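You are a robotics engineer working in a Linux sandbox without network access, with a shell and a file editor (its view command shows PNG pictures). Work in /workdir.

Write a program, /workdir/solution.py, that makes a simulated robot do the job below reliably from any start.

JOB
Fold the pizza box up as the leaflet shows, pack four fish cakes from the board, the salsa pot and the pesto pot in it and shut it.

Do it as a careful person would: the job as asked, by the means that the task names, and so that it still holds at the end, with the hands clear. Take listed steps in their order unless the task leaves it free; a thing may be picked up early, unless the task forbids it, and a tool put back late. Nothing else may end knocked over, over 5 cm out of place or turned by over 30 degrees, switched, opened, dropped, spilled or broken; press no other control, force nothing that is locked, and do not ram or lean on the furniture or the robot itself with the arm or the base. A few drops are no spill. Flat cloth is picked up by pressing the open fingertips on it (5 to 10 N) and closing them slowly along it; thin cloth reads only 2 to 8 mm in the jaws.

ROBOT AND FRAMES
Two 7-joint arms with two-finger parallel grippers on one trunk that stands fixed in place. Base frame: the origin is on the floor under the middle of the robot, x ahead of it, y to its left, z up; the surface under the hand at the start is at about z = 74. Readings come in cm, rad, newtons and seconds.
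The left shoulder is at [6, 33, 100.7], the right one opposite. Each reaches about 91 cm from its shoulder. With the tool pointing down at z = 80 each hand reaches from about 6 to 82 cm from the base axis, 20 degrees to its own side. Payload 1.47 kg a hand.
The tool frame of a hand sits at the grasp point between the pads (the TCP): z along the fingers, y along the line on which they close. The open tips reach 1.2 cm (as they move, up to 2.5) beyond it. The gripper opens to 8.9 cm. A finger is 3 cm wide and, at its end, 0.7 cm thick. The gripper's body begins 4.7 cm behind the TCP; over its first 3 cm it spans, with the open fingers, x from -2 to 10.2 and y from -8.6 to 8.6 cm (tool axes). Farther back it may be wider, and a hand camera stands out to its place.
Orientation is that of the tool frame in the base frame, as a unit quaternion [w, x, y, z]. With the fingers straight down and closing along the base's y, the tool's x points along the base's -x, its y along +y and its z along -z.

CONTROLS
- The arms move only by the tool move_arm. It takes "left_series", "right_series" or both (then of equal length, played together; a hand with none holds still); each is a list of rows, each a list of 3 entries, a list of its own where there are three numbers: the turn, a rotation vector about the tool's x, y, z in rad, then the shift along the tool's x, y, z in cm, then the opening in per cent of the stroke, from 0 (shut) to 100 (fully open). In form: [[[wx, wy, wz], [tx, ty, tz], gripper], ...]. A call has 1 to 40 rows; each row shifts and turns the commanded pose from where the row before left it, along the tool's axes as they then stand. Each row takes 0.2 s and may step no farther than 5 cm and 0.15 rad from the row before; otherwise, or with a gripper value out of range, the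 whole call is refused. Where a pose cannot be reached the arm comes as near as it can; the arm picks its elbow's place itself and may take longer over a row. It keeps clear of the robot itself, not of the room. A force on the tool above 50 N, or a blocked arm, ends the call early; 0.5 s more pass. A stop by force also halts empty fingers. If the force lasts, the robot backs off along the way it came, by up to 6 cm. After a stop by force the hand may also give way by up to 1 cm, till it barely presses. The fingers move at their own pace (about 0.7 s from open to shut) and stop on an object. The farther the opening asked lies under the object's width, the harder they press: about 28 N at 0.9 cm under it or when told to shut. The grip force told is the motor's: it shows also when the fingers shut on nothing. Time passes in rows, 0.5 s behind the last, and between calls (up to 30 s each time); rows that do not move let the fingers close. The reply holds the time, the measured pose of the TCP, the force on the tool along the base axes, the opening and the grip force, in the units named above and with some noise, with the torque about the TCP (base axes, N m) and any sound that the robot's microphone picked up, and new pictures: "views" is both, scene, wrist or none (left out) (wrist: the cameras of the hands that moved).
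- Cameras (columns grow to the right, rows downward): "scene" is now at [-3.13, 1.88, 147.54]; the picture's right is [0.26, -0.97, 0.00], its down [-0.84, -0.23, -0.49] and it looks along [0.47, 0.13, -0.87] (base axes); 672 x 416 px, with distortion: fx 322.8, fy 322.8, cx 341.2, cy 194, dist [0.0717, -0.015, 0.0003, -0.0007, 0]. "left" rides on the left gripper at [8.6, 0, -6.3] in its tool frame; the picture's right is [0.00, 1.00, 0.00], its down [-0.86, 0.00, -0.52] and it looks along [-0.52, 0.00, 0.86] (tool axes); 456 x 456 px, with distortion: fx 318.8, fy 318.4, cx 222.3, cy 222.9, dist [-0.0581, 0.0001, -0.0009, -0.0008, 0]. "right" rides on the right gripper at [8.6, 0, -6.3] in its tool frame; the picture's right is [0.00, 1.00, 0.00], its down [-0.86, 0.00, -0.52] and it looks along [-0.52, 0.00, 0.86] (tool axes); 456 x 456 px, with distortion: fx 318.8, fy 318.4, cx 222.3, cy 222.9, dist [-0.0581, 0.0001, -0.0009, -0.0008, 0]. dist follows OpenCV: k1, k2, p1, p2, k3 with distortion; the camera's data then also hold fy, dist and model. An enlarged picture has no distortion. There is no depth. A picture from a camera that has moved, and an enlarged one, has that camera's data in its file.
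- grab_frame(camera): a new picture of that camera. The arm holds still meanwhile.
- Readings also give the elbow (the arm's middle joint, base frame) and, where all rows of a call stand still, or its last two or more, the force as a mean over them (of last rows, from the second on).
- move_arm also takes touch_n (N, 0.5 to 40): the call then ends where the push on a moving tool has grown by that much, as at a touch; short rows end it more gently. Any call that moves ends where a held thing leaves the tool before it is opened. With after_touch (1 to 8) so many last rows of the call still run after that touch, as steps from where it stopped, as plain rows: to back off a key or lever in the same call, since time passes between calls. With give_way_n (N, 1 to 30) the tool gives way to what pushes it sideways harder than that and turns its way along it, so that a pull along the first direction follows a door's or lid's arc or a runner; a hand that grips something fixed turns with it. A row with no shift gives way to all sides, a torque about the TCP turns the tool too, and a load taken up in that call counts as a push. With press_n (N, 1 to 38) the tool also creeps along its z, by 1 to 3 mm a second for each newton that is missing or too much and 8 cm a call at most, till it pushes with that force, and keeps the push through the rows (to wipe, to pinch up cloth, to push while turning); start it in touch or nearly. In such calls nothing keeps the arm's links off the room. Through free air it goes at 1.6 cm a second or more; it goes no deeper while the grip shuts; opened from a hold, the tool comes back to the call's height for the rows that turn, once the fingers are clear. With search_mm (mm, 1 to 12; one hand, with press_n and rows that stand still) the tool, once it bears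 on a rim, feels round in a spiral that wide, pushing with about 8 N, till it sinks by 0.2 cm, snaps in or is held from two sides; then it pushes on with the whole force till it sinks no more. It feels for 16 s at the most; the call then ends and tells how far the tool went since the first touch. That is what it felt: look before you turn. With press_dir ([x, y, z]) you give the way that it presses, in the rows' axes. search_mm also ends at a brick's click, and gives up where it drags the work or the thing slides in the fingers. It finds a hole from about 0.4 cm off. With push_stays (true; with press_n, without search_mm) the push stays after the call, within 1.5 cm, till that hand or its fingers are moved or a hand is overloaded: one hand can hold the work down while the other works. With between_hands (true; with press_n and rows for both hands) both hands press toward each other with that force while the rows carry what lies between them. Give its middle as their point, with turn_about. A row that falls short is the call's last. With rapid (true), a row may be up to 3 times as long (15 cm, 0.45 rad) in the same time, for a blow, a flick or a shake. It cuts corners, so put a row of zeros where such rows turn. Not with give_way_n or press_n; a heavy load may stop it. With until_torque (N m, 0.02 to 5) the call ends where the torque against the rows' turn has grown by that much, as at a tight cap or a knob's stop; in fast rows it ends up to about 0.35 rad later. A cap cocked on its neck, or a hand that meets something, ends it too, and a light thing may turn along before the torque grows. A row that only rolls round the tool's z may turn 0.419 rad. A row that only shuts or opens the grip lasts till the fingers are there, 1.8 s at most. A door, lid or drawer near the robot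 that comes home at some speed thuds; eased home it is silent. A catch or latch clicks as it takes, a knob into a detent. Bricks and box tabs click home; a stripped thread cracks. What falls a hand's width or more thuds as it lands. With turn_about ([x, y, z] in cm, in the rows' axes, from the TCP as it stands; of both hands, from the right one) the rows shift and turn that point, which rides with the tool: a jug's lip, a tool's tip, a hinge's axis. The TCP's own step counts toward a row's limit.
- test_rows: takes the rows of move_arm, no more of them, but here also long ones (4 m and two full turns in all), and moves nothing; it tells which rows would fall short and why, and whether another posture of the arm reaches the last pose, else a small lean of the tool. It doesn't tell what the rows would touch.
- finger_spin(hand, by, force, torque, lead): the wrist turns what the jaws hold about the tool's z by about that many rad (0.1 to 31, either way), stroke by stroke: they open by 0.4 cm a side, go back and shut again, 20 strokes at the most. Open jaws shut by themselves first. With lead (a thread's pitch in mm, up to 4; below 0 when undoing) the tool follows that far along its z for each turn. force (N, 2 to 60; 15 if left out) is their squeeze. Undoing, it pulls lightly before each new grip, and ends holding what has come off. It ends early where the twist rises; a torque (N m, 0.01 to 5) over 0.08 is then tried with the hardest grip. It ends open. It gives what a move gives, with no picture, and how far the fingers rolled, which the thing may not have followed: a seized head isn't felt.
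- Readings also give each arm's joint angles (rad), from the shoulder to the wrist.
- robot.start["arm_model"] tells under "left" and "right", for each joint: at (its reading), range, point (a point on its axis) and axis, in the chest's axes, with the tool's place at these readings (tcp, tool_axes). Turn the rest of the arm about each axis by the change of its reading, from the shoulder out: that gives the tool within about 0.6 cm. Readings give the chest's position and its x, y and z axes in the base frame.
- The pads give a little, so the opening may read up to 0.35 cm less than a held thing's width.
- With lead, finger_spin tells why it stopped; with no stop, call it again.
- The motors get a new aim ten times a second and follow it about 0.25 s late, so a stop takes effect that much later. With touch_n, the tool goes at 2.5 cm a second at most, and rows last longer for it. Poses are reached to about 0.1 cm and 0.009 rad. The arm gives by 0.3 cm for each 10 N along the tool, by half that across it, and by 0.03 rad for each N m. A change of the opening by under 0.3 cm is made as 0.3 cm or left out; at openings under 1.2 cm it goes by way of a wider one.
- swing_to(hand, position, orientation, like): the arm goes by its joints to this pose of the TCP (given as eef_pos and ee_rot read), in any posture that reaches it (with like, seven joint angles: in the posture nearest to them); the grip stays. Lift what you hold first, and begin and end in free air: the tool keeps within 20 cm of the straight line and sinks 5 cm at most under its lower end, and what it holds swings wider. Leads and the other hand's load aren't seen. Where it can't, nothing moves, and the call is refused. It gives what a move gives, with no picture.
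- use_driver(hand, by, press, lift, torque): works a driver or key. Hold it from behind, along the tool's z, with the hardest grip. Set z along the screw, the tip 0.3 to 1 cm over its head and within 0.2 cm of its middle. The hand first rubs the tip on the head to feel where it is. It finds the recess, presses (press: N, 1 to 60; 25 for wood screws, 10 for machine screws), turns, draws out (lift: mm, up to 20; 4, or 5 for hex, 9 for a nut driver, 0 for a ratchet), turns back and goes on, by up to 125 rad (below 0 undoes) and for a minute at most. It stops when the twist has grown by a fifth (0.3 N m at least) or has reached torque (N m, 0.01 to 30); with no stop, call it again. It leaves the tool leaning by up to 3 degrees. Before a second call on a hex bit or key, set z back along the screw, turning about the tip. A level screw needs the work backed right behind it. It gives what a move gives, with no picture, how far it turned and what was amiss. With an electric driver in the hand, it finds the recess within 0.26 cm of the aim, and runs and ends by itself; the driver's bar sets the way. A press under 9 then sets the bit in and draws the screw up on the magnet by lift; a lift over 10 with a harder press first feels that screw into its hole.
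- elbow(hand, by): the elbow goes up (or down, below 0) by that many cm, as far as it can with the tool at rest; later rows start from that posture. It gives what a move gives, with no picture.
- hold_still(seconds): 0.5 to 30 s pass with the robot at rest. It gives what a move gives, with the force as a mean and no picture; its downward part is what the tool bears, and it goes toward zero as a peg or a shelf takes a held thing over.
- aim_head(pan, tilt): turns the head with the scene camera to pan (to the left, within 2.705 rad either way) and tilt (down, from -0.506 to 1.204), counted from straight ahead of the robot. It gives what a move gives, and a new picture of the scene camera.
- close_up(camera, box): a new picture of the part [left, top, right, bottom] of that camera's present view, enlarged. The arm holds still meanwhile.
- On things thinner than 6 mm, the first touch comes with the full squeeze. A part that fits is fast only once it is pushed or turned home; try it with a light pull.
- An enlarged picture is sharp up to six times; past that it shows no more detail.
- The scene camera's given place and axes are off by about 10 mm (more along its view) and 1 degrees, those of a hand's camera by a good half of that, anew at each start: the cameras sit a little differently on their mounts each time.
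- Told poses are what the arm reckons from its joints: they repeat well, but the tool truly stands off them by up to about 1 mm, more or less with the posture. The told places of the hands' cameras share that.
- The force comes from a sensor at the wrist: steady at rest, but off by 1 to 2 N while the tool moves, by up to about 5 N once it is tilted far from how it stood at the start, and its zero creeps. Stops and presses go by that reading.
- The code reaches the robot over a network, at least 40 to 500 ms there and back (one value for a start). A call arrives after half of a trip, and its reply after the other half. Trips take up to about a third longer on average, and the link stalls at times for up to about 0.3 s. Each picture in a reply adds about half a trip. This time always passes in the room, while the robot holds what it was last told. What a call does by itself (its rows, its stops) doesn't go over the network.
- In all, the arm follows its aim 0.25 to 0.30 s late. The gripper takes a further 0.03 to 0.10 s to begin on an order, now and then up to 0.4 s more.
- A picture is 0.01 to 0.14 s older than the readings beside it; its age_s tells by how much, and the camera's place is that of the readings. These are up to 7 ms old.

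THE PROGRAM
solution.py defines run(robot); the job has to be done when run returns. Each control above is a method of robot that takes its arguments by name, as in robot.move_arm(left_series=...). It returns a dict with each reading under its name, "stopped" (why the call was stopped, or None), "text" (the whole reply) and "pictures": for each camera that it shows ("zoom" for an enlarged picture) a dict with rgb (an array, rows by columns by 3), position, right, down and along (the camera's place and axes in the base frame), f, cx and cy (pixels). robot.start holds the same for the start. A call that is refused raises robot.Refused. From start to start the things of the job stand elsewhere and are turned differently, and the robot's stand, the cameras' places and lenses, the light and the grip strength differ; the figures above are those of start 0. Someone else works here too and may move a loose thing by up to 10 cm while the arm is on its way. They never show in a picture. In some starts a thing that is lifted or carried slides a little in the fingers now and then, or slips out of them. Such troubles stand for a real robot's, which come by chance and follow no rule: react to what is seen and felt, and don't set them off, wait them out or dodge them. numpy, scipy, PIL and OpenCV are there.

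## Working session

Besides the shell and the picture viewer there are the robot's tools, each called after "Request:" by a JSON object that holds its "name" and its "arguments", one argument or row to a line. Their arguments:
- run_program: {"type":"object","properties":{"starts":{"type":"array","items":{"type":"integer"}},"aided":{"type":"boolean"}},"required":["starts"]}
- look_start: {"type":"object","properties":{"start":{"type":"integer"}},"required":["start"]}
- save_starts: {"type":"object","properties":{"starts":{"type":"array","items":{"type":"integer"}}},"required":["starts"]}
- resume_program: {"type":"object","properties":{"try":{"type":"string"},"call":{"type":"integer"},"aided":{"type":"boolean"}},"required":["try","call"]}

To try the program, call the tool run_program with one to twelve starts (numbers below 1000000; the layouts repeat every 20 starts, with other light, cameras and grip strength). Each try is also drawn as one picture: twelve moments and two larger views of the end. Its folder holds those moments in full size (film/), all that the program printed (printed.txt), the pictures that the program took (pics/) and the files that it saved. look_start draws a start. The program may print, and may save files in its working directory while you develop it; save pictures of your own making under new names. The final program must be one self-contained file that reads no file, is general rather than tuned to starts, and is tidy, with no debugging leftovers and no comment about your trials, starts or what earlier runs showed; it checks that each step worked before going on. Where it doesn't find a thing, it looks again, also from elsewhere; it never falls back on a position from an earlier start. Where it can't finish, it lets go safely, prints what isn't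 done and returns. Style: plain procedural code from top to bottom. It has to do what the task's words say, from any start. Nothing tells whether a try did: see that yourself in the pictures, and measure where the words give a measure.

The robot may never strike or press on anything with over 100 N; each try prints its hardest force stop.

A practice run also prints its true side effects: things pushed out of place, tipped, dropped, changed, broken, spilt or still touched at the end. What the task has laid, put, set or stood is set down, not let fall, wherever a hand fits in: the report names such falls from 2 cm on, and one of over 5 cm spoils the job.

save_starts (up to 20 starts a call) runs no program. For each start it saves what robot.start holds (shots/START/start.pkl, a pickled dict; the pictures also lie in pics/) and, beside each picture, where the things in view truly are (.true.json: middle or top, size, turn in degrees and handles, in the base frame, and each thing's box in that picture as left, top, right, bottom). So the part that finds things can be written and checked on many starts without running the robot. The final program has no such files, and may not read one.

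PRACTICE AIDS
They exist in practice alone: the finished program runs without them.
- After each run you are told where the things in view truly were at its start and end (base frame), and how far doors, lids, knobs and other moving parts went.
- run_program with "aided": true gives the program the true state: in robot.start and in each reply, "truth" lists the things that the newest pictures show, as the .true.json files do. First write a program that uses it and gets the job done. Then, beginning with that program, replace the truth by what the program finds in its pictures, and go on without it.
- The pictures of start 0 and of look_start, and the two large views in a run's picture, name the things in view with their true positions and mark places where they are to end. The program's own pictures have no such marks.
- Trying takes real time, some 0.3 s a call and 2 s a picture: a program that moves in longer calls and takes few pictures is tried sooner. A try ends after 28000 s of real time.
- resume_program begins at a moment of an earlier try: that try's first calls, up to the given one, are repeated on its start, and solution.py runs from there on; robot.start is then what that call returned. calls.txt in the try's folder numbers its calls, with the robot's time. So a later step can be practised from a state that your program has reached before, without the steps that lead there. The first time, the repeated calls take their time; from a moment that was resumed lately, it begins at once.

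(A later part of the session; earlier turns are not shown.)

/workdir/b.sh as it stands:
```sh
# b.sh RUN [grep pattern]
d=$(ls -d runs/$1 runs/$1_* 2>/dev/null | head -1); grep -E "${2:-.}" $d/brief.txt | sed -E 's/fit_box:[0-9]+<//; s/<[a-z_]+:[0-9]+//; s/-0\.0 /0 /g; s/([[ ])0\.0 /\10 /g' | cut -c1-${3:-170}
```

```bash
cd /workdir && for d in runs/076* runs/078_start[468] runs/079*; do echo "$(basename $d) $(grep 'fit.*look' $d/brief.txt | awk -v n=$(grep -m1 crease_wall_top $d/brief.txt | grep -v fit | cut -d' ' -f1) '{print}' | grep -A0 -E "fit $(($(grep -E '^[0-9]+ t[0-9]+ crease_wall_top' $d/brief.txt | head -1 | cut -d' ' -f1)-1)) " | grep -o 'box\[[^]]*\]') $(grep -E '^[0-9]+ t[0-9]+ crease_wall_top' $d/brief.txt | sed -n '1p;2p;4p' | sed -E 's/^[0-9]+ t[0-9]+ [a-z_:0-9<]+ //; s/ (lfe|rfe|ls|rs|lbe|rbe)=[-0-9]+//g; s/ w[0-9.]+ g[0-9.]+//' | tr '\n' '|')"; done | cut -c1-230
```

```text
076_start1 box[0.17 -0.30 -0.02] L[0.3 10.0 5.8] F[1.0 3.1 2.8] fw=82 iw=-5 wt=11|L[0.2 14.1 1.0] F[1.4 2.8 5.9] fw=-0 iw=10 wt=94|L[0.1 14.7 9.0] F[-0.3 -0.2 -0.2] fw=16 iw=1 wt=54|
076_start15 box[-0.11 -0.08 -0.16] L[0.2 9.9 5.9] F[1.3 3.8 2.9] fw=85 iw=-5 wt=9|L[0.2 14.2 1.2] F[0.0 5.2 6.7] fw=-0 iw=9 wt=96|L[0.1 14.7 9.0] F[0.3 0.1 -0.1] fw=16 iw=1 wt=55|
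076_start18 box[0.11 -0.26 -0.23] L[0.2 9.8 6.0] F[-0.0 2.8 1.8] fw=84 iw=-3 wt=8|L[0.2 14.0 1.2] F[0.1 2.9 4.5] fw=-0 iw=13 wt=92|L[0.2 14.6 9.2] F[-0.1 0.0 0.0] fw=17 iw=3 wt=52|
076_start3 box[0.08 -0.04 -0.15] L[-0.1 9.8 6.1] F[-0.8 3.3 4.0] fw=87 iw=-5 wt=6|L[-0.1 14.1 1.3] F[-1.2 6.5 6.3] fw=-0 iw=7 wt=98|L[-0.1 14.5 9.3] F[-0.2 -0.1 0.1] fw=15 iw=2 wt=56|
076_start4 box[0.00 -0.23 -0.63] L[0.0 10.0 6.3] F[-0.2 3.4 2.5] fw=83 iw=-3 wt=8|L[0.0 14.0 1.6] F[-0.5 4.6 5.0] fw=-0 iw=10 wt=95|L[0.0 14.7 9.4] F[-0.4 0.3 0.0] fw=15 iw=2 wt=54|
076_start5 box[0.20 0.04 -0.49] L[0.0 9.8 6.0] F[0.9 2.7 0.2] fw=89 iw=-1|L[-0.0 14.4 1.3] F[-1.2 10.1 5.4] fw=-0 iw=12 wt=93|L[0.0 14.5 9.3] F[0.3 0.0 -0.4] fw=16 iw=7 wt=53|
078_start4 box[0.03 -0.20 -0.05] L[0.1 10.0 6.5] F[-1.5 4.2 4.9] fw=83 iw=-4 wt=10|L[0.1 14.0 1.7] F[-0.4 3.2 6.3] fw=-0 iw=11 wt=94|L[-0.1 14.8 9.4] F[-0.1 0.3 0.3] fw=15 iw=1 wt=54|
078_start6 box[0.06 -0.05 -0.10] L[0.0 9.9 6.0] F[-0.3 3.0 4.5] fw=87 iw=-4 wt=6|L[0.0 14.2 1.2] F[-0.9 6.2 6.5] fw=-0 iw=8 wt=97|L[0.0 14.7 9.2] F[0.3 -0.5 0.6] fw=15 iw=1 wt=55|
078_start8 box[0.15 -0.00 0.04] L[0.0 10.0 6.1] F[0.3 4.3 3.7] fw=85 iw=-2 wt=6|L[-0.0 14.2 1.3] F[-0.3 4.7 5.3] fw=-0 iw=13 wt=92|L[-0.1 14.7 9.3] F[0.5 0.8 0.1] fw=16 iw=5 wt=52|
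079_start1 box[0.16 -0.28 -0.11] L[-0.0 9.9 6.1] F[-0.3 3.1 2.1] fw=84 iw=-1|L[0.0 14.6 1.1] F[-0.6 8.1 4.4] fw=1 iw=76 wt=28|L[-0.0 14.7 9.3] F[-0.2 -0.1 -0.1] fw=19 iw=43 wt=13|
079_start4 box[0.05 -0.24 -0.46] L[0.0 10.0 6.3] F[-0.0 3.3 2.2] fw=84 iw=-2|L[0.0 14.1 1.6] F[-0.5 5.4 5.7] fw=-0 iw=23 wt=83|L[-0.1 14.7 9.4] F[-0.2 0.4 -0.1] fw=16 iw=10 wt=47|
079_start6 box[0.02 -0.06 -0.34] L[0.0 9.9 6.1] F[0.3 3.5 3.9] fw=87 iw=-4 wt=6|L[0.1 14.2 1.3] F[-1.2 6.7 7.7] fw=-0 iw=8 wt=98|L[-0.0 14.6 9.1] F[0.3 -0.1 0.3] fw=15 iw=1 wt=56|
079_start8 box[0.14 -0.02 -0.43] L[-0.0 9.9 6.1] F[0.9 3.6 2.2] fw=86 iw=-2|L[-0.0 14.2 1.3] F[-0.6 4.9 4.4] fw=-0 iw=14 wt=91|L[-0.0 14.7 9.3] F[0.6 0.7 0.0] fw=16 iw=6 wt=52|
```

```bash
cd /workdir && sh b.sh 079_start4 "" 150 | sed -n '/^== 7/,/FAILED/p' | cut -d' ' -f1,3- | sed -n '1,48p' | cut -c1-135
```

```text
(no output)
```

```bash
cd /workdir && sh b.sh 079_start6 "" 170 | sed -n '/^== 8/,/^== 9/p' | grep -v "look_down" | cut -d' ' -f1,3- | cut -c1-150 | grep -n "pack_item\|items\|!" | awk -F: '{print}' | cut -d: -f2- | grep -B4 -A6 "!" | head -50; grep -h "finger_force" /dev/null; grep -E "pack_item" runs/079_start[68]/brief.txt | grep -E "w(4|5\.[0-2])" | sed -E 's/.*(start.).* L/\1 L/' | awk '{print $1,$(NF-1),$NF}' | tr '\n' ';'
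```

```text
start6 w4.5 g1.9;start6 w4.5 g2.0;start6 w4.5 g2.0;start6 w4.4 g0.8;start6 w4.4 g0.0;start6 w4.5 g2.4;start6 w4.5 g3.2;start6 w4.5 g2.3;start6 w4.6 g3.8;start6 w4.6 g2.2;start6 w4.6 g1.8;start6 w5.0 g1.9;start6 w5.0 g1.7;start6 w5.0 g1.1;start6 w4.9 g1.5;start8 w4.5 g2.0;start8 w4.5 g2.1;start8 w4.6 g2.1;start8 w4.6 g2.4;start8 w4.5 g2.0;start8 w4.5 g1.8;start8 w4.4 g2.5;start8 w4.4 g2.1;start8 w5.0 g17.7;start8 w5.0 g17.4;start8 w5.0 g18.0;start8 w5.0 g18.4;
```

```bash
cd /workdir && cat > st.sh <<'E'
# st.sh RUN STEP [width]: the lines of one step
sh b.sh $1 . 200 | sed -n "/^== $2 [a-z]/,/^== $2 t\|^== done $2\|FAILED/p" | sed -E 's/^([0-9]+) t[0-9]+/\1/' | cut -c1-${3:-135}
E
sh st.sh 079_start4 7 | head -50
```

```text
(no output)
```

```bash
cd /workdir && sh st.sh 079_start6 8 150 | grep -v "^[0-9]* look_down" | head -70 | grep -E "!|items|w[45]\.[0-4]|w4" | cut -c1-150; grep -E "heard" runs/079_start6/log.txt | tail -4
```

```text
heard: click, click
```

```bash
cd /workdir && grep -n "^==" runs/079_start4/brief.txt | cut -c1-60 | tail -4; cat > st.sh <<'E'
# st.sh RUN STEP [width]: the lines of one step
d=$(ls -d runs/$1 runs/$1_* 2>/dev/null | head -1)
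sed -n "/^== step $2 /,/^== done $2\|^FAILED/p" $d/brief.txt | sed -E 's/fit_box:[0-9]+<//; s/<[a-z_]+:[0-9]+//; s/-0\.0 /0 /g; s/([[ ])0\.0 /\10 /g; s/^([0-9]+) t[0-9]+/\1/' | cut -c1-${3:-135}
E
sh st.sh 079_start4 7 | head -50
```

```text
170:== done 5 t346 [51.1 -20.8 -0.2] box[-0.03 -0.16 0.21] f
171:== step 6 fold_back_wall call 164
193:== done 6 t391 [51.1 -20.9 -0.1] box[-0.00 -2.03 0.11] t
194:== step 7 fold_wings_and_flap call 185
== step 7 fold_wings_and_flap call 185
186 fold_wings_and_flap:1087 L[-10.0 -5.9 18.6] F[-0.5 -0.4 -0.1] w4.0 g0.0 bw=36
   fit 187 look:561 [51.1 -20.8 -0.0] share 0.82/109 box[0.03 -2.10 0.02] tilt36 fbe=83(0/0) nbe=83(0/0) f=37(15/24)
188 fold_panel:759 L[-11.3 -23.8 8.8] F[-0.5 0 0.0] w6.3 g0.0 
189 fold_panel:763 L[-11.3 -24.0 1.5] F[-1.0 0.6 6.1] w6.3 g1.2 
190 fold_panel:765 L[-10.0 -24.1 1.4] F[-7.3 1.3 6.4] w6.4 g4.2 
191 bear:235 L[-9.9 -24.1 1.4] F[-10.2 1.4 5.9] w6.5 g5.8 R[2.5 -24.1 0.7] F[-0.6 0.5 32.0] w0.0 g20.1 
192 bear:235 L[-9.9 -24.2 1.4] F[-13.8 2.5 3.8] w6.6 g7.4 R[2.5 -24.1 0.7] F[-0.5 0.5 31.8] w0.0 g20.5 
193 fold_panel:773 L[-9.5 -24.2 3.1] F[-15.5 1.9 0.1] w6.6 g7.6 rlw=26
194 fold_panel:776 L[-11.0 -23.8 2.5] F[-0.7 -0.2 -0.2] w6.3 g0.0 rlw=7
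195 fold_panel:779 L[-9.8 -24.0 2.8] F[-11.7 2.3 -0.8] w6.5 g6.1 rlw=22
196 fold_panel:787 L[-8.4 -24.0 3.9] F[-5.6 0.4 1.4] w3.0 g2.6 rlw=78
197 fold_panel:792 L[-5.8 -24.1 2.6] F[-5.4 2.3 4.6] w2.5 g1.7 rlw=155
198 fold_panel:794 L[-5.3 -24.2 2.7] F[-5.3 1.1 3.4] w2.5 g2.2 
199 fold_panel:794 L[-5.2 -24.1 2.6] F[-5.4 -0.8 3.6] w2.5 g2.2 rlw=159
200 fold_panel:795 L[-5.1 -24.1 2.6] F[-5.0 -0.7 3.5] w2.5 g2.0 R[2.8 -24.2 0.7] F[5.7 0 30.4] w0.0 g20.1 
201 fold_panel:797 L[-11.0 -23.8 8.6] F[-0.6 0.3 -1.3] w6.3 g0.0 rlw=95
202 press_down:679 L[-3.3 -21.4 9.8] F[0 0.3 0.3] w0.0 g21.1 bw=28
   fit 203 look:561 [52.0 -20.8 -1.3] share 0.68/120 box[0.01 -1.36 0.27] tilt28 fbe=83(0/0) nbe=83(0/0) f=26(2/21) nw=91(18/18)
   fit 204 look:561 [52.0 -20.8 -1.2] share 0.72/128 box[0.01 -1.36 0.23] tilt28 fbe=83(0/0) nbe=83(0/0) f=7(4/19) nw=92(24/24)
205 press_down:683 L[-3.1 -21.9 4.3] F[-3.6 -1.8 32.4] w0.0 g21.6 bw=16 rbe=86
   fit 206 look:561 [52.0 -20.9 -1.3] share 0.85/124 box[0.03 -0.55 0.26] tilt16 fbe=86(4/4) nbe=83(0/0) f=16(2/6) nw=94(5/5)
207 rise:288 R[1.4 -23.9 7.2] F[0.3 0.7 0.4] w0.0 g20.2 
208 fold_panel:759 R[11.1 -23.5 8.3] F[0.2 1.0 -0.2] w6.3 g0.1 
209 fold_panel:763 R[11.2 -23.4 0.3] F[-0.3 1.5 3.1] w6.3 g0.7 
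210 fold_panel:765 R[9.8 -23.7 0.4] F[10.7 -1.7 0.4] w6.4 g5.4 bw=18 l=-2
211 bear:235 L[-3.0 -21.8 4.2] F[-5.9 0.4 32.7] w0.0 g21.5 R[9.7 -23.8 0.4] F[11.3 -2.5 0.8] w6.4 g5.7 
212 bear:235 L[-3.0 -21.8 4.2] F[-6.8 1.2 33.0] w0.0 g21.9 R[9.5 -23.9 0.4] F[14.1 -3.8 0.6] w6.4 g7.2 
213 fold_panel:773 R[8.8 -24.2 3.2] F[15.7 -6.8 0.8] w6.5 g10.1 bw=29 llw=9
214 fold_panel:776 R[10.6 -23.4 1.7] F[0 0.6 0.6] w6.2 g0.1 bw=19 llw=1
  ! 214 fold_panel:776 stopped in row 2 (right hand): the held thing left the tool; the commanded pose is now the measured one
215 fold_panel:776 L[-3.1 -22.0 4.4] F[-8.5 2.1 31.7] w0.0 g21.8 
216 fold_panel:776 R[10.4 -23.6 1.7] F[0.4 0.6 0.4] w6.2 g0.1 
217 fold_panel:779 R[8.6 -23.9 2.9] F[10.9 -3.2 0.1] w6.4 g6.2 bw=28 llw=3
218 fold_panel:787 R[7.7 -24.4 3.7] F[8.6 -8.3 3.6] w3.2 g3.7 bw=16 l=6 llw=50
219 fold_panel:792 R[5.4 -23.6 2.2] F[8.1 -0.3 7.2] w2.6 g3.7 l=-0 llw=96
220 fold_panel:794 R[4.8 -23.5 1.7] F[6.2 0.9 11.5] w2.5 g1.9 llw=121
221 fold_panel:794 R[4.8 -23.5 1.5] F[5.0 0.8 12.2] w2.5 g1.6 llw=128
222 fold_panel:795 L[-3.2 -22.1 4.4] F[-10.2 1.4 31.2] w0.0 g22.0 R[4.7 -23.5 1.5] F[4.0 0.8 11.9] w2.6 g1.4 
223 fold_panel:797 R[10.4 -23.6 8.2] F[0 0.2 0.3] w6.3 g0.0 llw=75
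224 fold_wings_and_flap:1093 R[10.4 -33.6 9.3] F[0.4 0.4 0.1] w6.3 g0.1 
225 fold_panel:759 R[-1.2 -34.8 8.3] F[-0.2 0.8 0.4] w6.3 g0.1 
226 fold_panel:763 R[-1.1 -34.9 0.5] F[-0.8 0 5.2] w6.4 g1.7 
227 fold_panel:765 R[-0.9 -33.2 0.5] F[0.2 -2.8 6.1] w6.4 g3.2 
228 fold_panel:767 R[-1.2 -34.7 1.8] F[0.2 0.9 0.3] w6.3 g0.0 
229 fold_panel:763 R[-1.0 -34.9 0.5] F[-1.7 -0.2 5.6] w6.4 g2.0 l=-2
230 fold_panel:765 R[-1.0 -32.9 0.5] F[0.2 -2.0 5.4] w6.4 g2.8 
231 fold_panel:767 R[-1.1 -34.7 1.8] F[0.6 0.7 0.5] w6.3 g0.0 
232 fold_panel:763 R[-1.1 -34.9 0.4] F[-1.9 0.2 5.4] w6.4 g1.2 
233 fold_panel:765 R[-0.9 -32.7 0.5] F[0.3 -2.3 6.0] w6.4 g2.9 
```

```bash
cd /workdir && sh st.sh 079_start6 8 170 | grep -v "^[0-9]* look_down" | head -70 | grep -E "!|items|w[45]\.[0-4]|w4"
```

```text
250 all_items:974 L[-0.1 42.0 21.9] F[0.4 -0.4 0.8] w6.6 g0.0 
   items 252 f[9.8 22.7] a20.3 e[-0.05 -0.10] f[8.4 31.2] a20.3 e[-0.02 -0.13] f[1.5 21.4] a20.1 e[-0.08 -0.10] f[0.1 29.8] a20.0 e[-0.03 -0.12] s[4.9 38.9] a4.6 e[-2.03 
   items 255 f[1.5 21.4] a19.7 e[-0.09 0.14]
257 pack_item:998 L[1.5 21.4 1.9] F[0.2 -0.1 0.3] w4.5 g1.9 
258 pack_item:1007 L[3.8 -5.6 1.0] F[0.1 -0.3 0.4] w4.5 g2.0 
   items 262 f[9.8 22.8] a19.7 e[-0.08 0.17]
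264 pack_item:998 L[9.9 22.8 2.0] F[0.6 -0.2 -0.1] w4.5 g2.0 
265 pack_item:1007 L[-1.7 -1.9 2.3] F[0.1 -0.2 0.9] w4.4 g0.8 
  ! 265 pack_item:1007 stopped in row 24 (left hand): the held thing left the tool; the commanded pose is now the measured one
266 rise:288 L[-1.8 -1.9 7.0] F[0.4 -0.1 0.7] w4.4 g0.0 
267 all_items:974 L[0.1 42.0 22.0] F[0.2 -0.3 0.3] w6.6 g0.1 
   items 268 f[3.0 -5.5] a21.6 e[-0.65 0.14] f[-2.4 -1.1] a21.4 e[-0.60 0.09] f[8.4 31.0] a20.2 e[0.01 -0.11] f[0.1 29.6] a20.0 e[-0.02 -0.11] s[5.0 38.7] a4.7 e[-1.97 -1
   items 271 f[0.2 30.2] a19.6 e[-0.05 0.15]
273 pack_item:998 L[0.2 30.2 2.0] F[0.4 -0.2 0.4] w4.5 g2.4 
274 pack_item:1007 L[-3.1 0.3 2.3] F[0.7 -0.1 0.2] w4.5 g3.2 
  ! 274 pack_item:1007 stopped in row 26 (left hand): the held thing left the tool; the commanded pose is now the measured one
275 rise:288 L[-3.1 0.4 6.9] F[0.1 0 -0.2] w4.5 g2.3 
276 all_items:974 L[-0.1 42.0 22.0] F[0.1 0 0.6] w6.6 g0.1 
   items 277 f[3.0 -5.2] a21.7 e[-0.65 0.13] f[-3.8 1.2] a21.6 e[-0.49 0.03] f[-2.7 -3.7] a20.7 e[-0.44 0.08] f[8.5 31.3] a20.3 e[-0.02 -0.12] s[5.1 39.0] a4.5 e[-2.05 -1
   items 280 f[8.4 31.5] a19.7 e[-0.05 0.19] s[7.5 37.9] a1.2 e[0.47 -2.38]
282 pack_item:998 L[8.4 31.6 2.1] F[0.1 0 0.2] w4.6 g3.8 
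  ! 282 pack_item:998 stopped in row 5 (left hand): the held thing left the tool; the commanded pose is now the measured one
283 pack_item:998 L[8.4 31.6 2.1] F[-0.4 -0.1 2.3] w4.6 g2.2 
284 pack_item:1007 L[3.5 -0.3 1.2] F[0.3 -0.1 0.3] w4.6 g1.8 
   items 288 s[4.5 39.4] a0.9 e[-2.51 -0.82] p[-1.3 39.2] a2.1 e[-0.02 0.24]
   items 290 s[5.7 40.0] a0.7 e[-1.34 -0.22] p[-1.3 39.1] a2.1 e[-0.06 0.18]
292 pack_item:998 L[-1.4 39.1 2.0] F[0.5 -0.1 0.4] w5.0 g1.9 
293 pack_item:1007 L[3.7 5.1 1.2] F[0.6 0.2 0.1] w5.0 g1.7 
   items 297 s[7.1 40.4] a2.1 e[0.03 0.19]
   items 299 s[7.0 40.4] a2.1 e[-0.07 0.15]
301 pack_item:998 L[6.9 40.5 2.1] F[0.5 0.2 0.6] w5.0 g1.1 
302 pack_item:1007 L[-3.8 5.0 1.2] F[0.3 -0.2 2.3] w4.9 g1.5 
305 all_items:974 L[-0.2 42.0 22.0] F[0.4 -0.3 0.9] w6.6 g0.2 
   items 307 f[3.0 -5.1] a21.9 e[-0.66 0.24] f[-2.6 -4.2] a21.7 e[-0.58 0.24] f[2.8 -0.2] a20.7 e[-0.65 0.17] f[-4.0 0.6] a20.2 e[-0.61 0.16] s[-3.9 5.2] a1.4 e[0.01 0.46
```

```bash
cd /workdir && wc -l src/*.py && cat src/core.py
```

```text
  296 src/core.py
  127 src/dev.py
  335 src/fold.py
  129 src/lid.py
   31 src/main.py
   82 src/pack.py
  315 src/vision.py
 1315 total
import contextlib
import re

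import cv2
import numpy as np
from scipy.optimize import least_squares
from scipy.spatial.transform import Rotation

HANDS = ('left', 'right')
STROKE = 8.89                       # the jaws' full opening
FINGER = 3.2                        # a finger's width
SHOULDER = {'left': (6.0, 33.0), 'right': (6.0, -33.0)}
CHEST = 100.7                       # the shoulders' height
GIVE = np.array([0.05, 0.05, 0.035])   # cm by which an arm yields to each newton
OWN = {'left': 1, 'right': -1}      # the side (in y) on which each arm stands

# The box frame has its origin on the table under the middle of the box's floor,
# Y toward the front wall (the robot's left) and X toward the far side wall.
HALF = 9.65                         # middle of the floor to the creases round it
WALL = 4.85                         # height of a wall
CARD = 0.3
BOARD = 1.2                         # the board's thickness
CAKE = 'fish cake'
CONTENTS = [CAKE] * 4 + ['salsa pot', 'pesto pot']

now = {}                            # the robot, its last reply, the commanded poses, the box frame


class Trouble(Exception):
    """A step did not work, and trying again has not helped."""


class OutOfReach(Trouble):
    """An arm fell well short of a pose."""


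# ---------------------------------------------------------------- frames and poses

def vec(*values):
    return np.array(values, float)


def turn(axis, degrees):
    return Rotation.from_euler(axis, degrees, degrees=True).as_matrix()


def cos(degrees):
    return np.cos(np.radians(degrees))


def sin(degrees):
    return np.sin(np.radians(degrees))


def wrap(degrees, period=360):
    return (degrees + period / 2) % period - period / 2


def set_box(x, y, yaw):
    now['box'] = vec(x, y, yaw)


def to_world(points, box=None):
    x, y, yaw = now['box'] if box is None else box
    return np.asarray(points, float) @ turn('z', yaw).T + vec(x, y, now['table'])


def to_box(points, box=None):
    x, y, yaw = now['box'] if box is None else box
    return (np.asarray(points, float) - vec(x, y, now['table'])) @ turn('z', yaw)


def tool(camera, lean_x=0, lean_y=0):
    """Fingers down, the hand camera toward the bearing `camera`, the wrist leaning toward +X and +Y."""
    return turn('y', lean_x) @ turn('x', -lean_y) @ turn('z', camera) @ np.diag([1.0, -1.0, -1.0])


def facing(hand, lean_x=0, lean=0):
    """Jaws across the box, the camera toward the lid, the wrist leaning toward the arm's own side."""
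    return tool(-90, lean_x, lean * OWN[hand])


def tip_depth(width):
    """How far the fingertips stand beyond the TCP at this opening."""
    return 1.2 + 5.5 * (np.sqrt(1 - (width / 11 - 0.16) ** 2) - 0.7615)


def tip_offset(axes, width, finger):
    """Tool coordinates of the lowest point of the pad that lies toward `finger` (None: between the pads)."""
    side = 0 if finger is None else np.sign(axes[:, 1] @ np.asarray(finger, float))
    return vec(0, side * width / 2, tip_depth(width))


def at(point, axes, width=0.0, finger=None, rear=0, box=None):
    """The waypoint that puts the end of a pad at `point`; all given in the box frame.

    With `rear` the wrist leans back from the camera by that angle, and a corner of the pad takes its end's place."""
    offset = tip_offset(axes, width, finger)
    axes = turn('z', (now['box'] if box is None else box)[2]) @ axes
    leant = axes @ turn('y', rear)
    return to_world(point, box) - FINGER / 2 * sin(rear) * axes[:, 2] - leant @ offset, leant, width


def least_rear(hand, *waypoints, least=0):
    """The least `rear` that brings these waypoints well within the arm's reach."""
    def stretch(position, axes):
        arm = vec(*SHOULDER[hand], CHEST) - position + 24.7 * axes[:, 2]
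        return np.hypot(np.linalg.norm(np.cross(arm, axes[:, 2])) - 7.6, arm @ axes[:, 2])

    for rear in range(least, 45, 3):
        if all(stretch(position, axes @ turn('y', rear)) < 62.5 for position, axes, _ in waypoints):
            return rear
    return 45


def other(hand):
    return 'left' if hand == 'right' else 'right'


def measured(hand):
    w, x, y, z = now['reply'][hand + '_ee_rot']
    return np.array(now['reply'][hand + '_eef_pos'], float), Rotation.from_quat([x, y, z, w]).as_matrix()


def opening(hand):
    return now['reply'][hand + '_grip_width']


def tip(hand):
    """The point between the ends of the pads, in the box frame."""
    position, axes = measured(hand)
    return to_box(position + axes[:, 2] * tip_depth(min(opening(hand), STROKE)))


def beyond(hand, waypoint):
    """How far a hand stands from a waypoint, along the box's axes."""
    return to_box(measured(hand)[0]) - to_box(waypoint[0])


def force(hand):
    """The force on a hand, along the box's axes."""
    reply = now['reply']
    return turn('z', -now['box'][2]) @ np.array(reply.get(hand + '_mean force', reply[hand + '_contact_force']))


def shifted(hand, by, width=None):
    """The commanded pose of a hand, shifted along the box's axes."""
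    position, axes, held = now[hand]
    return position + turn('z', now['box'][2]) @ np.asarray(by, float), axes, held if width is None else width


# ---------------------------------------------------------------- moving the arms

def call(control, **arguments):
    reply = getattr(now['robot'], control)(**arguments)
    if 'left_eef_pos' in reply:
        now['reply'] = reply
    now['clicks'] += sum(line.count('click') for line in reply['text'].splitlines() if line.startswith('heard'))
    return reply


def take_measured(hand):
    now[hand] = (*measured(hand), now[hand][2])


def stations(start, waypoints, step, swing):
    """The poses, one for each row, that lead from `start` through the waypoints."""
    poses = []
    for (position, axes, width), (new_position, new_axes, new_width) in zip([start] + waypoints, waypoints):
        rotation = Rotation.from_matrix(axes.T @ new_axes).as_rotvec()
        shift = new_position - position
        count = int(np.ceil(max(1, np.linalg.norm(shift) / step, np.linalg.norm(rotation) / swing) - 1e-6))
        poses += [(position + shift * t, axes @ Rotation.from_rotvec(rotation * t).as_matrix(),
                   width + (new_width - width) * t) for t in np.arange(1, count + 1) / count]
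    return poses


def rows_of(start, poses):
    return [[Rotation.from_matrix(axes.T @ new_axes).as_rotvec().tolist(),
             (axes.T @ (new_position - position)).tolist(), float(np.clip(width / STROKE * 100, 0, 100))]
            for (position, axes, _), (new_position, new_axes, width) in zip([start] + poses, poses)]


def move(ways, step=4.0, swing=0.14, settle=0, carrying=False, **options):
    """Takes each hand in `ways` through its waypoints. False if a touch, or the loss of a load, ended the way."""
    jolts = 0
    while ways:
        poses = {hand: stations(now[hand], way, step, swing) for hand, way in ways.items()}
        count = max(len(series) for series in poses.values()) + settle
        poses = {hand: series + series[-1:] * (count - len(series)) for hand, series in poses.items()}
        done, settle = min(count, 40), 0
        reply = call('move_arm', **{hand + '_series': rows_of(now[hand], series[:done])
                                    for hand, series in poses.items()}, **options)
        for hand, series in poses.items():
            now[hand] = series[done - 1]
        short = re.search(r'\(row (\d+): ([^;]*); short by ([\d.]+) cm', reply['text'])
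        if reply['stopped']:
            still = {hand: now[hand] for hand in HANDS if hand not in ways}
            for hand in HANDS:
                take_measured(hand)
            jolted = not jolts and any(f'({hand} hand)' in reply['stopped'] for hand in still)
            slipped, jolts = 'left the tool' in reply['stopped'], jolts + jolted
            if not (slipped or jolted or 'touch_n' in options):
                raise Trouble(reply['stopped'])
            # A stop also takes the push out of a hand that stood still.
            move({hand: [pose] for hand, pose in still.items() if np.linalg.norm(pose[0] - now[hand][0]) > 0.3},
                 step=0.5, settle=1)
            if carrying or not (slipped or jolted):
                return False
            row = re.search(r'row (\d+)', reply['stopped'])
            done = min(int(row.group(1)) if row else done, count - 1)
        elif short:
            done = int(short.group(1))
            for hand, series in poses.items():
                now[hand] = series[done - 1]
                if hand + ' hand out of reach' in reply['text']:
                    take_measured(hand)
            if float(short.group(3)) > 1.2:
                raise OutOfReach(short.group(2))
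        ways = {hand: series[done:] for hand, series in poses.items() if done < count}
    return True


def bear(wanted, within=2.5, tries=5):
    """Shifts hands that touch something until the force on each is as wanted (None: any, along that axis)."""
    gain, before = dict.fromkeys(wanted, 1.0), {}
    for attempt in range(tries + 1):
        excess = {hand: np.nan_to_num(force(hand) - np.array(newtons, float)) for hand, newtons in wanted.items()}
        if all(np.linalg.norm(newtons) < within for newtons in excess.values()):
            return True
        for hand, last in before.items():
            if np.linalg.norm(last) > within:
                gain[hand] = np.clip(gain[hand] / max(1 - excess[hand] @ last / (last @ last), 0.3), 0.7, 1.8)
        if attempt < tries:
            move({hand: [shifted(hand, newtons * GIVE * gain[hand])] for hand, newtons in excess.items()},
                 step=0.5, settle=2)
        before = excess
    return False


def travel(goals, again=True, **options):
    """Takes the hands straight to their goals together, each wrist rolling the way that its joint allows."""
    def bearing(vector):
        return np.degrees(np.arctan2(vector[1], vector[0]))

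    def lean_and_roll(axes):
        axis = np.cross((0, 0, -1), axes[:, 2])
        lean = axis / max(np.linalg.norm(axis), 1e-9) * np.arccos(np.clip(-axes[2, 2], -1, 1))
        return lean, bearing(Rotation.from_rotvec(-lean).apply(axes[:, 0]))

    plans, count = {}, 1
    for hand, (position, axes, width) in goals.items():
        (lean, roll), (new_lean, new_roll) = lean_and_roll(now[hand][1]), lean_and_roll(axes)
        swept = wrap(bearing(position[:2] - SHOULDER[hand]) - bearing(now[hand][0][:2] - SHOULDER[hand]))
        joint = OWN[hand] * np.degrees(now['reply'][hand + '_joint angles'][6])
        by = wrap(joint + new_roll - roll - swept) - joint + swept
        plans[hand] = lean, new_lean, roll, by
        turned = np.radians(abs(by)) + np.linalg.norm(new_lean - lean)
        count = max(count, int(turned / 0.145) + 1, int(np.linalg.norm(position - now[hand][0]) / 4.5) + 1)
    ways = {hand: [(now[hand][0] + (goals[hand][0] - now[hand][0]) * t,
                    Rotation.from_rotvec(lean + (new_lean - lean) * t).as_matrix() @ tool(roll + by * t),
                    goals[hand][2]) for t in np.arange(1, count + 1) / count]
            for hand, (lean, new_lean, roll, by) in plans.items()}
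    try:
        move(ways, step=4.9, swing=0.149, **options)
    except OutOfReach:
        if not again:
            raise
        for hand in goals:
            unwind(hand)
        travel(goals, False, **options)


def unwind(hand, out=0.0):
    """Gives an arm whose hand is in free air a plain posture, with the elbow up or by `out` rad to the outside."""
    position, axes, _ = now[hand]
    joints, arm = now['reply'][hand + '_joint angles'], position[:2] - SHOULDER[hand]
    like = [-OWN[hand] * np.arctan2(arm[1], arm[0]) - out, 0.3 + out / 2, out, joints[3], 0, 1.2, joints[6]]
    if abs(joints[2] - out) > 0.35:
        with contextlib.suppress(now['robot'].Refused):
            call('swing_to', hand=hand, position=position.tolist(), like=[float(angle) for angle in like],
                 orientation=np.roll(Rotation.from_matrix(axes).as_quat(), 1).tolist())


def rise(height, *hands):
    """Takes the hands straight up until their fingertips are at least `height` over the table."""
    ways = {hand: [shifted(hand, (0, 0, height - tip(hand)[2]))] for hand in hands if tip(hand)[2] < height - 0.5}
    move(ways, step=4.9)


def begin(robot):
    now.update(robot=robot, reply=robot.start, table=74.0, box=vec(0, 0, 0), folds={}, clicks=0, white={},
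               mounts={camera: np.zeros(6) for camera in HANDS + ('scene',)})
    for hand in HANDS:
        now[hand] = (*measured(hand), min(opening(hand), STROKE))
```

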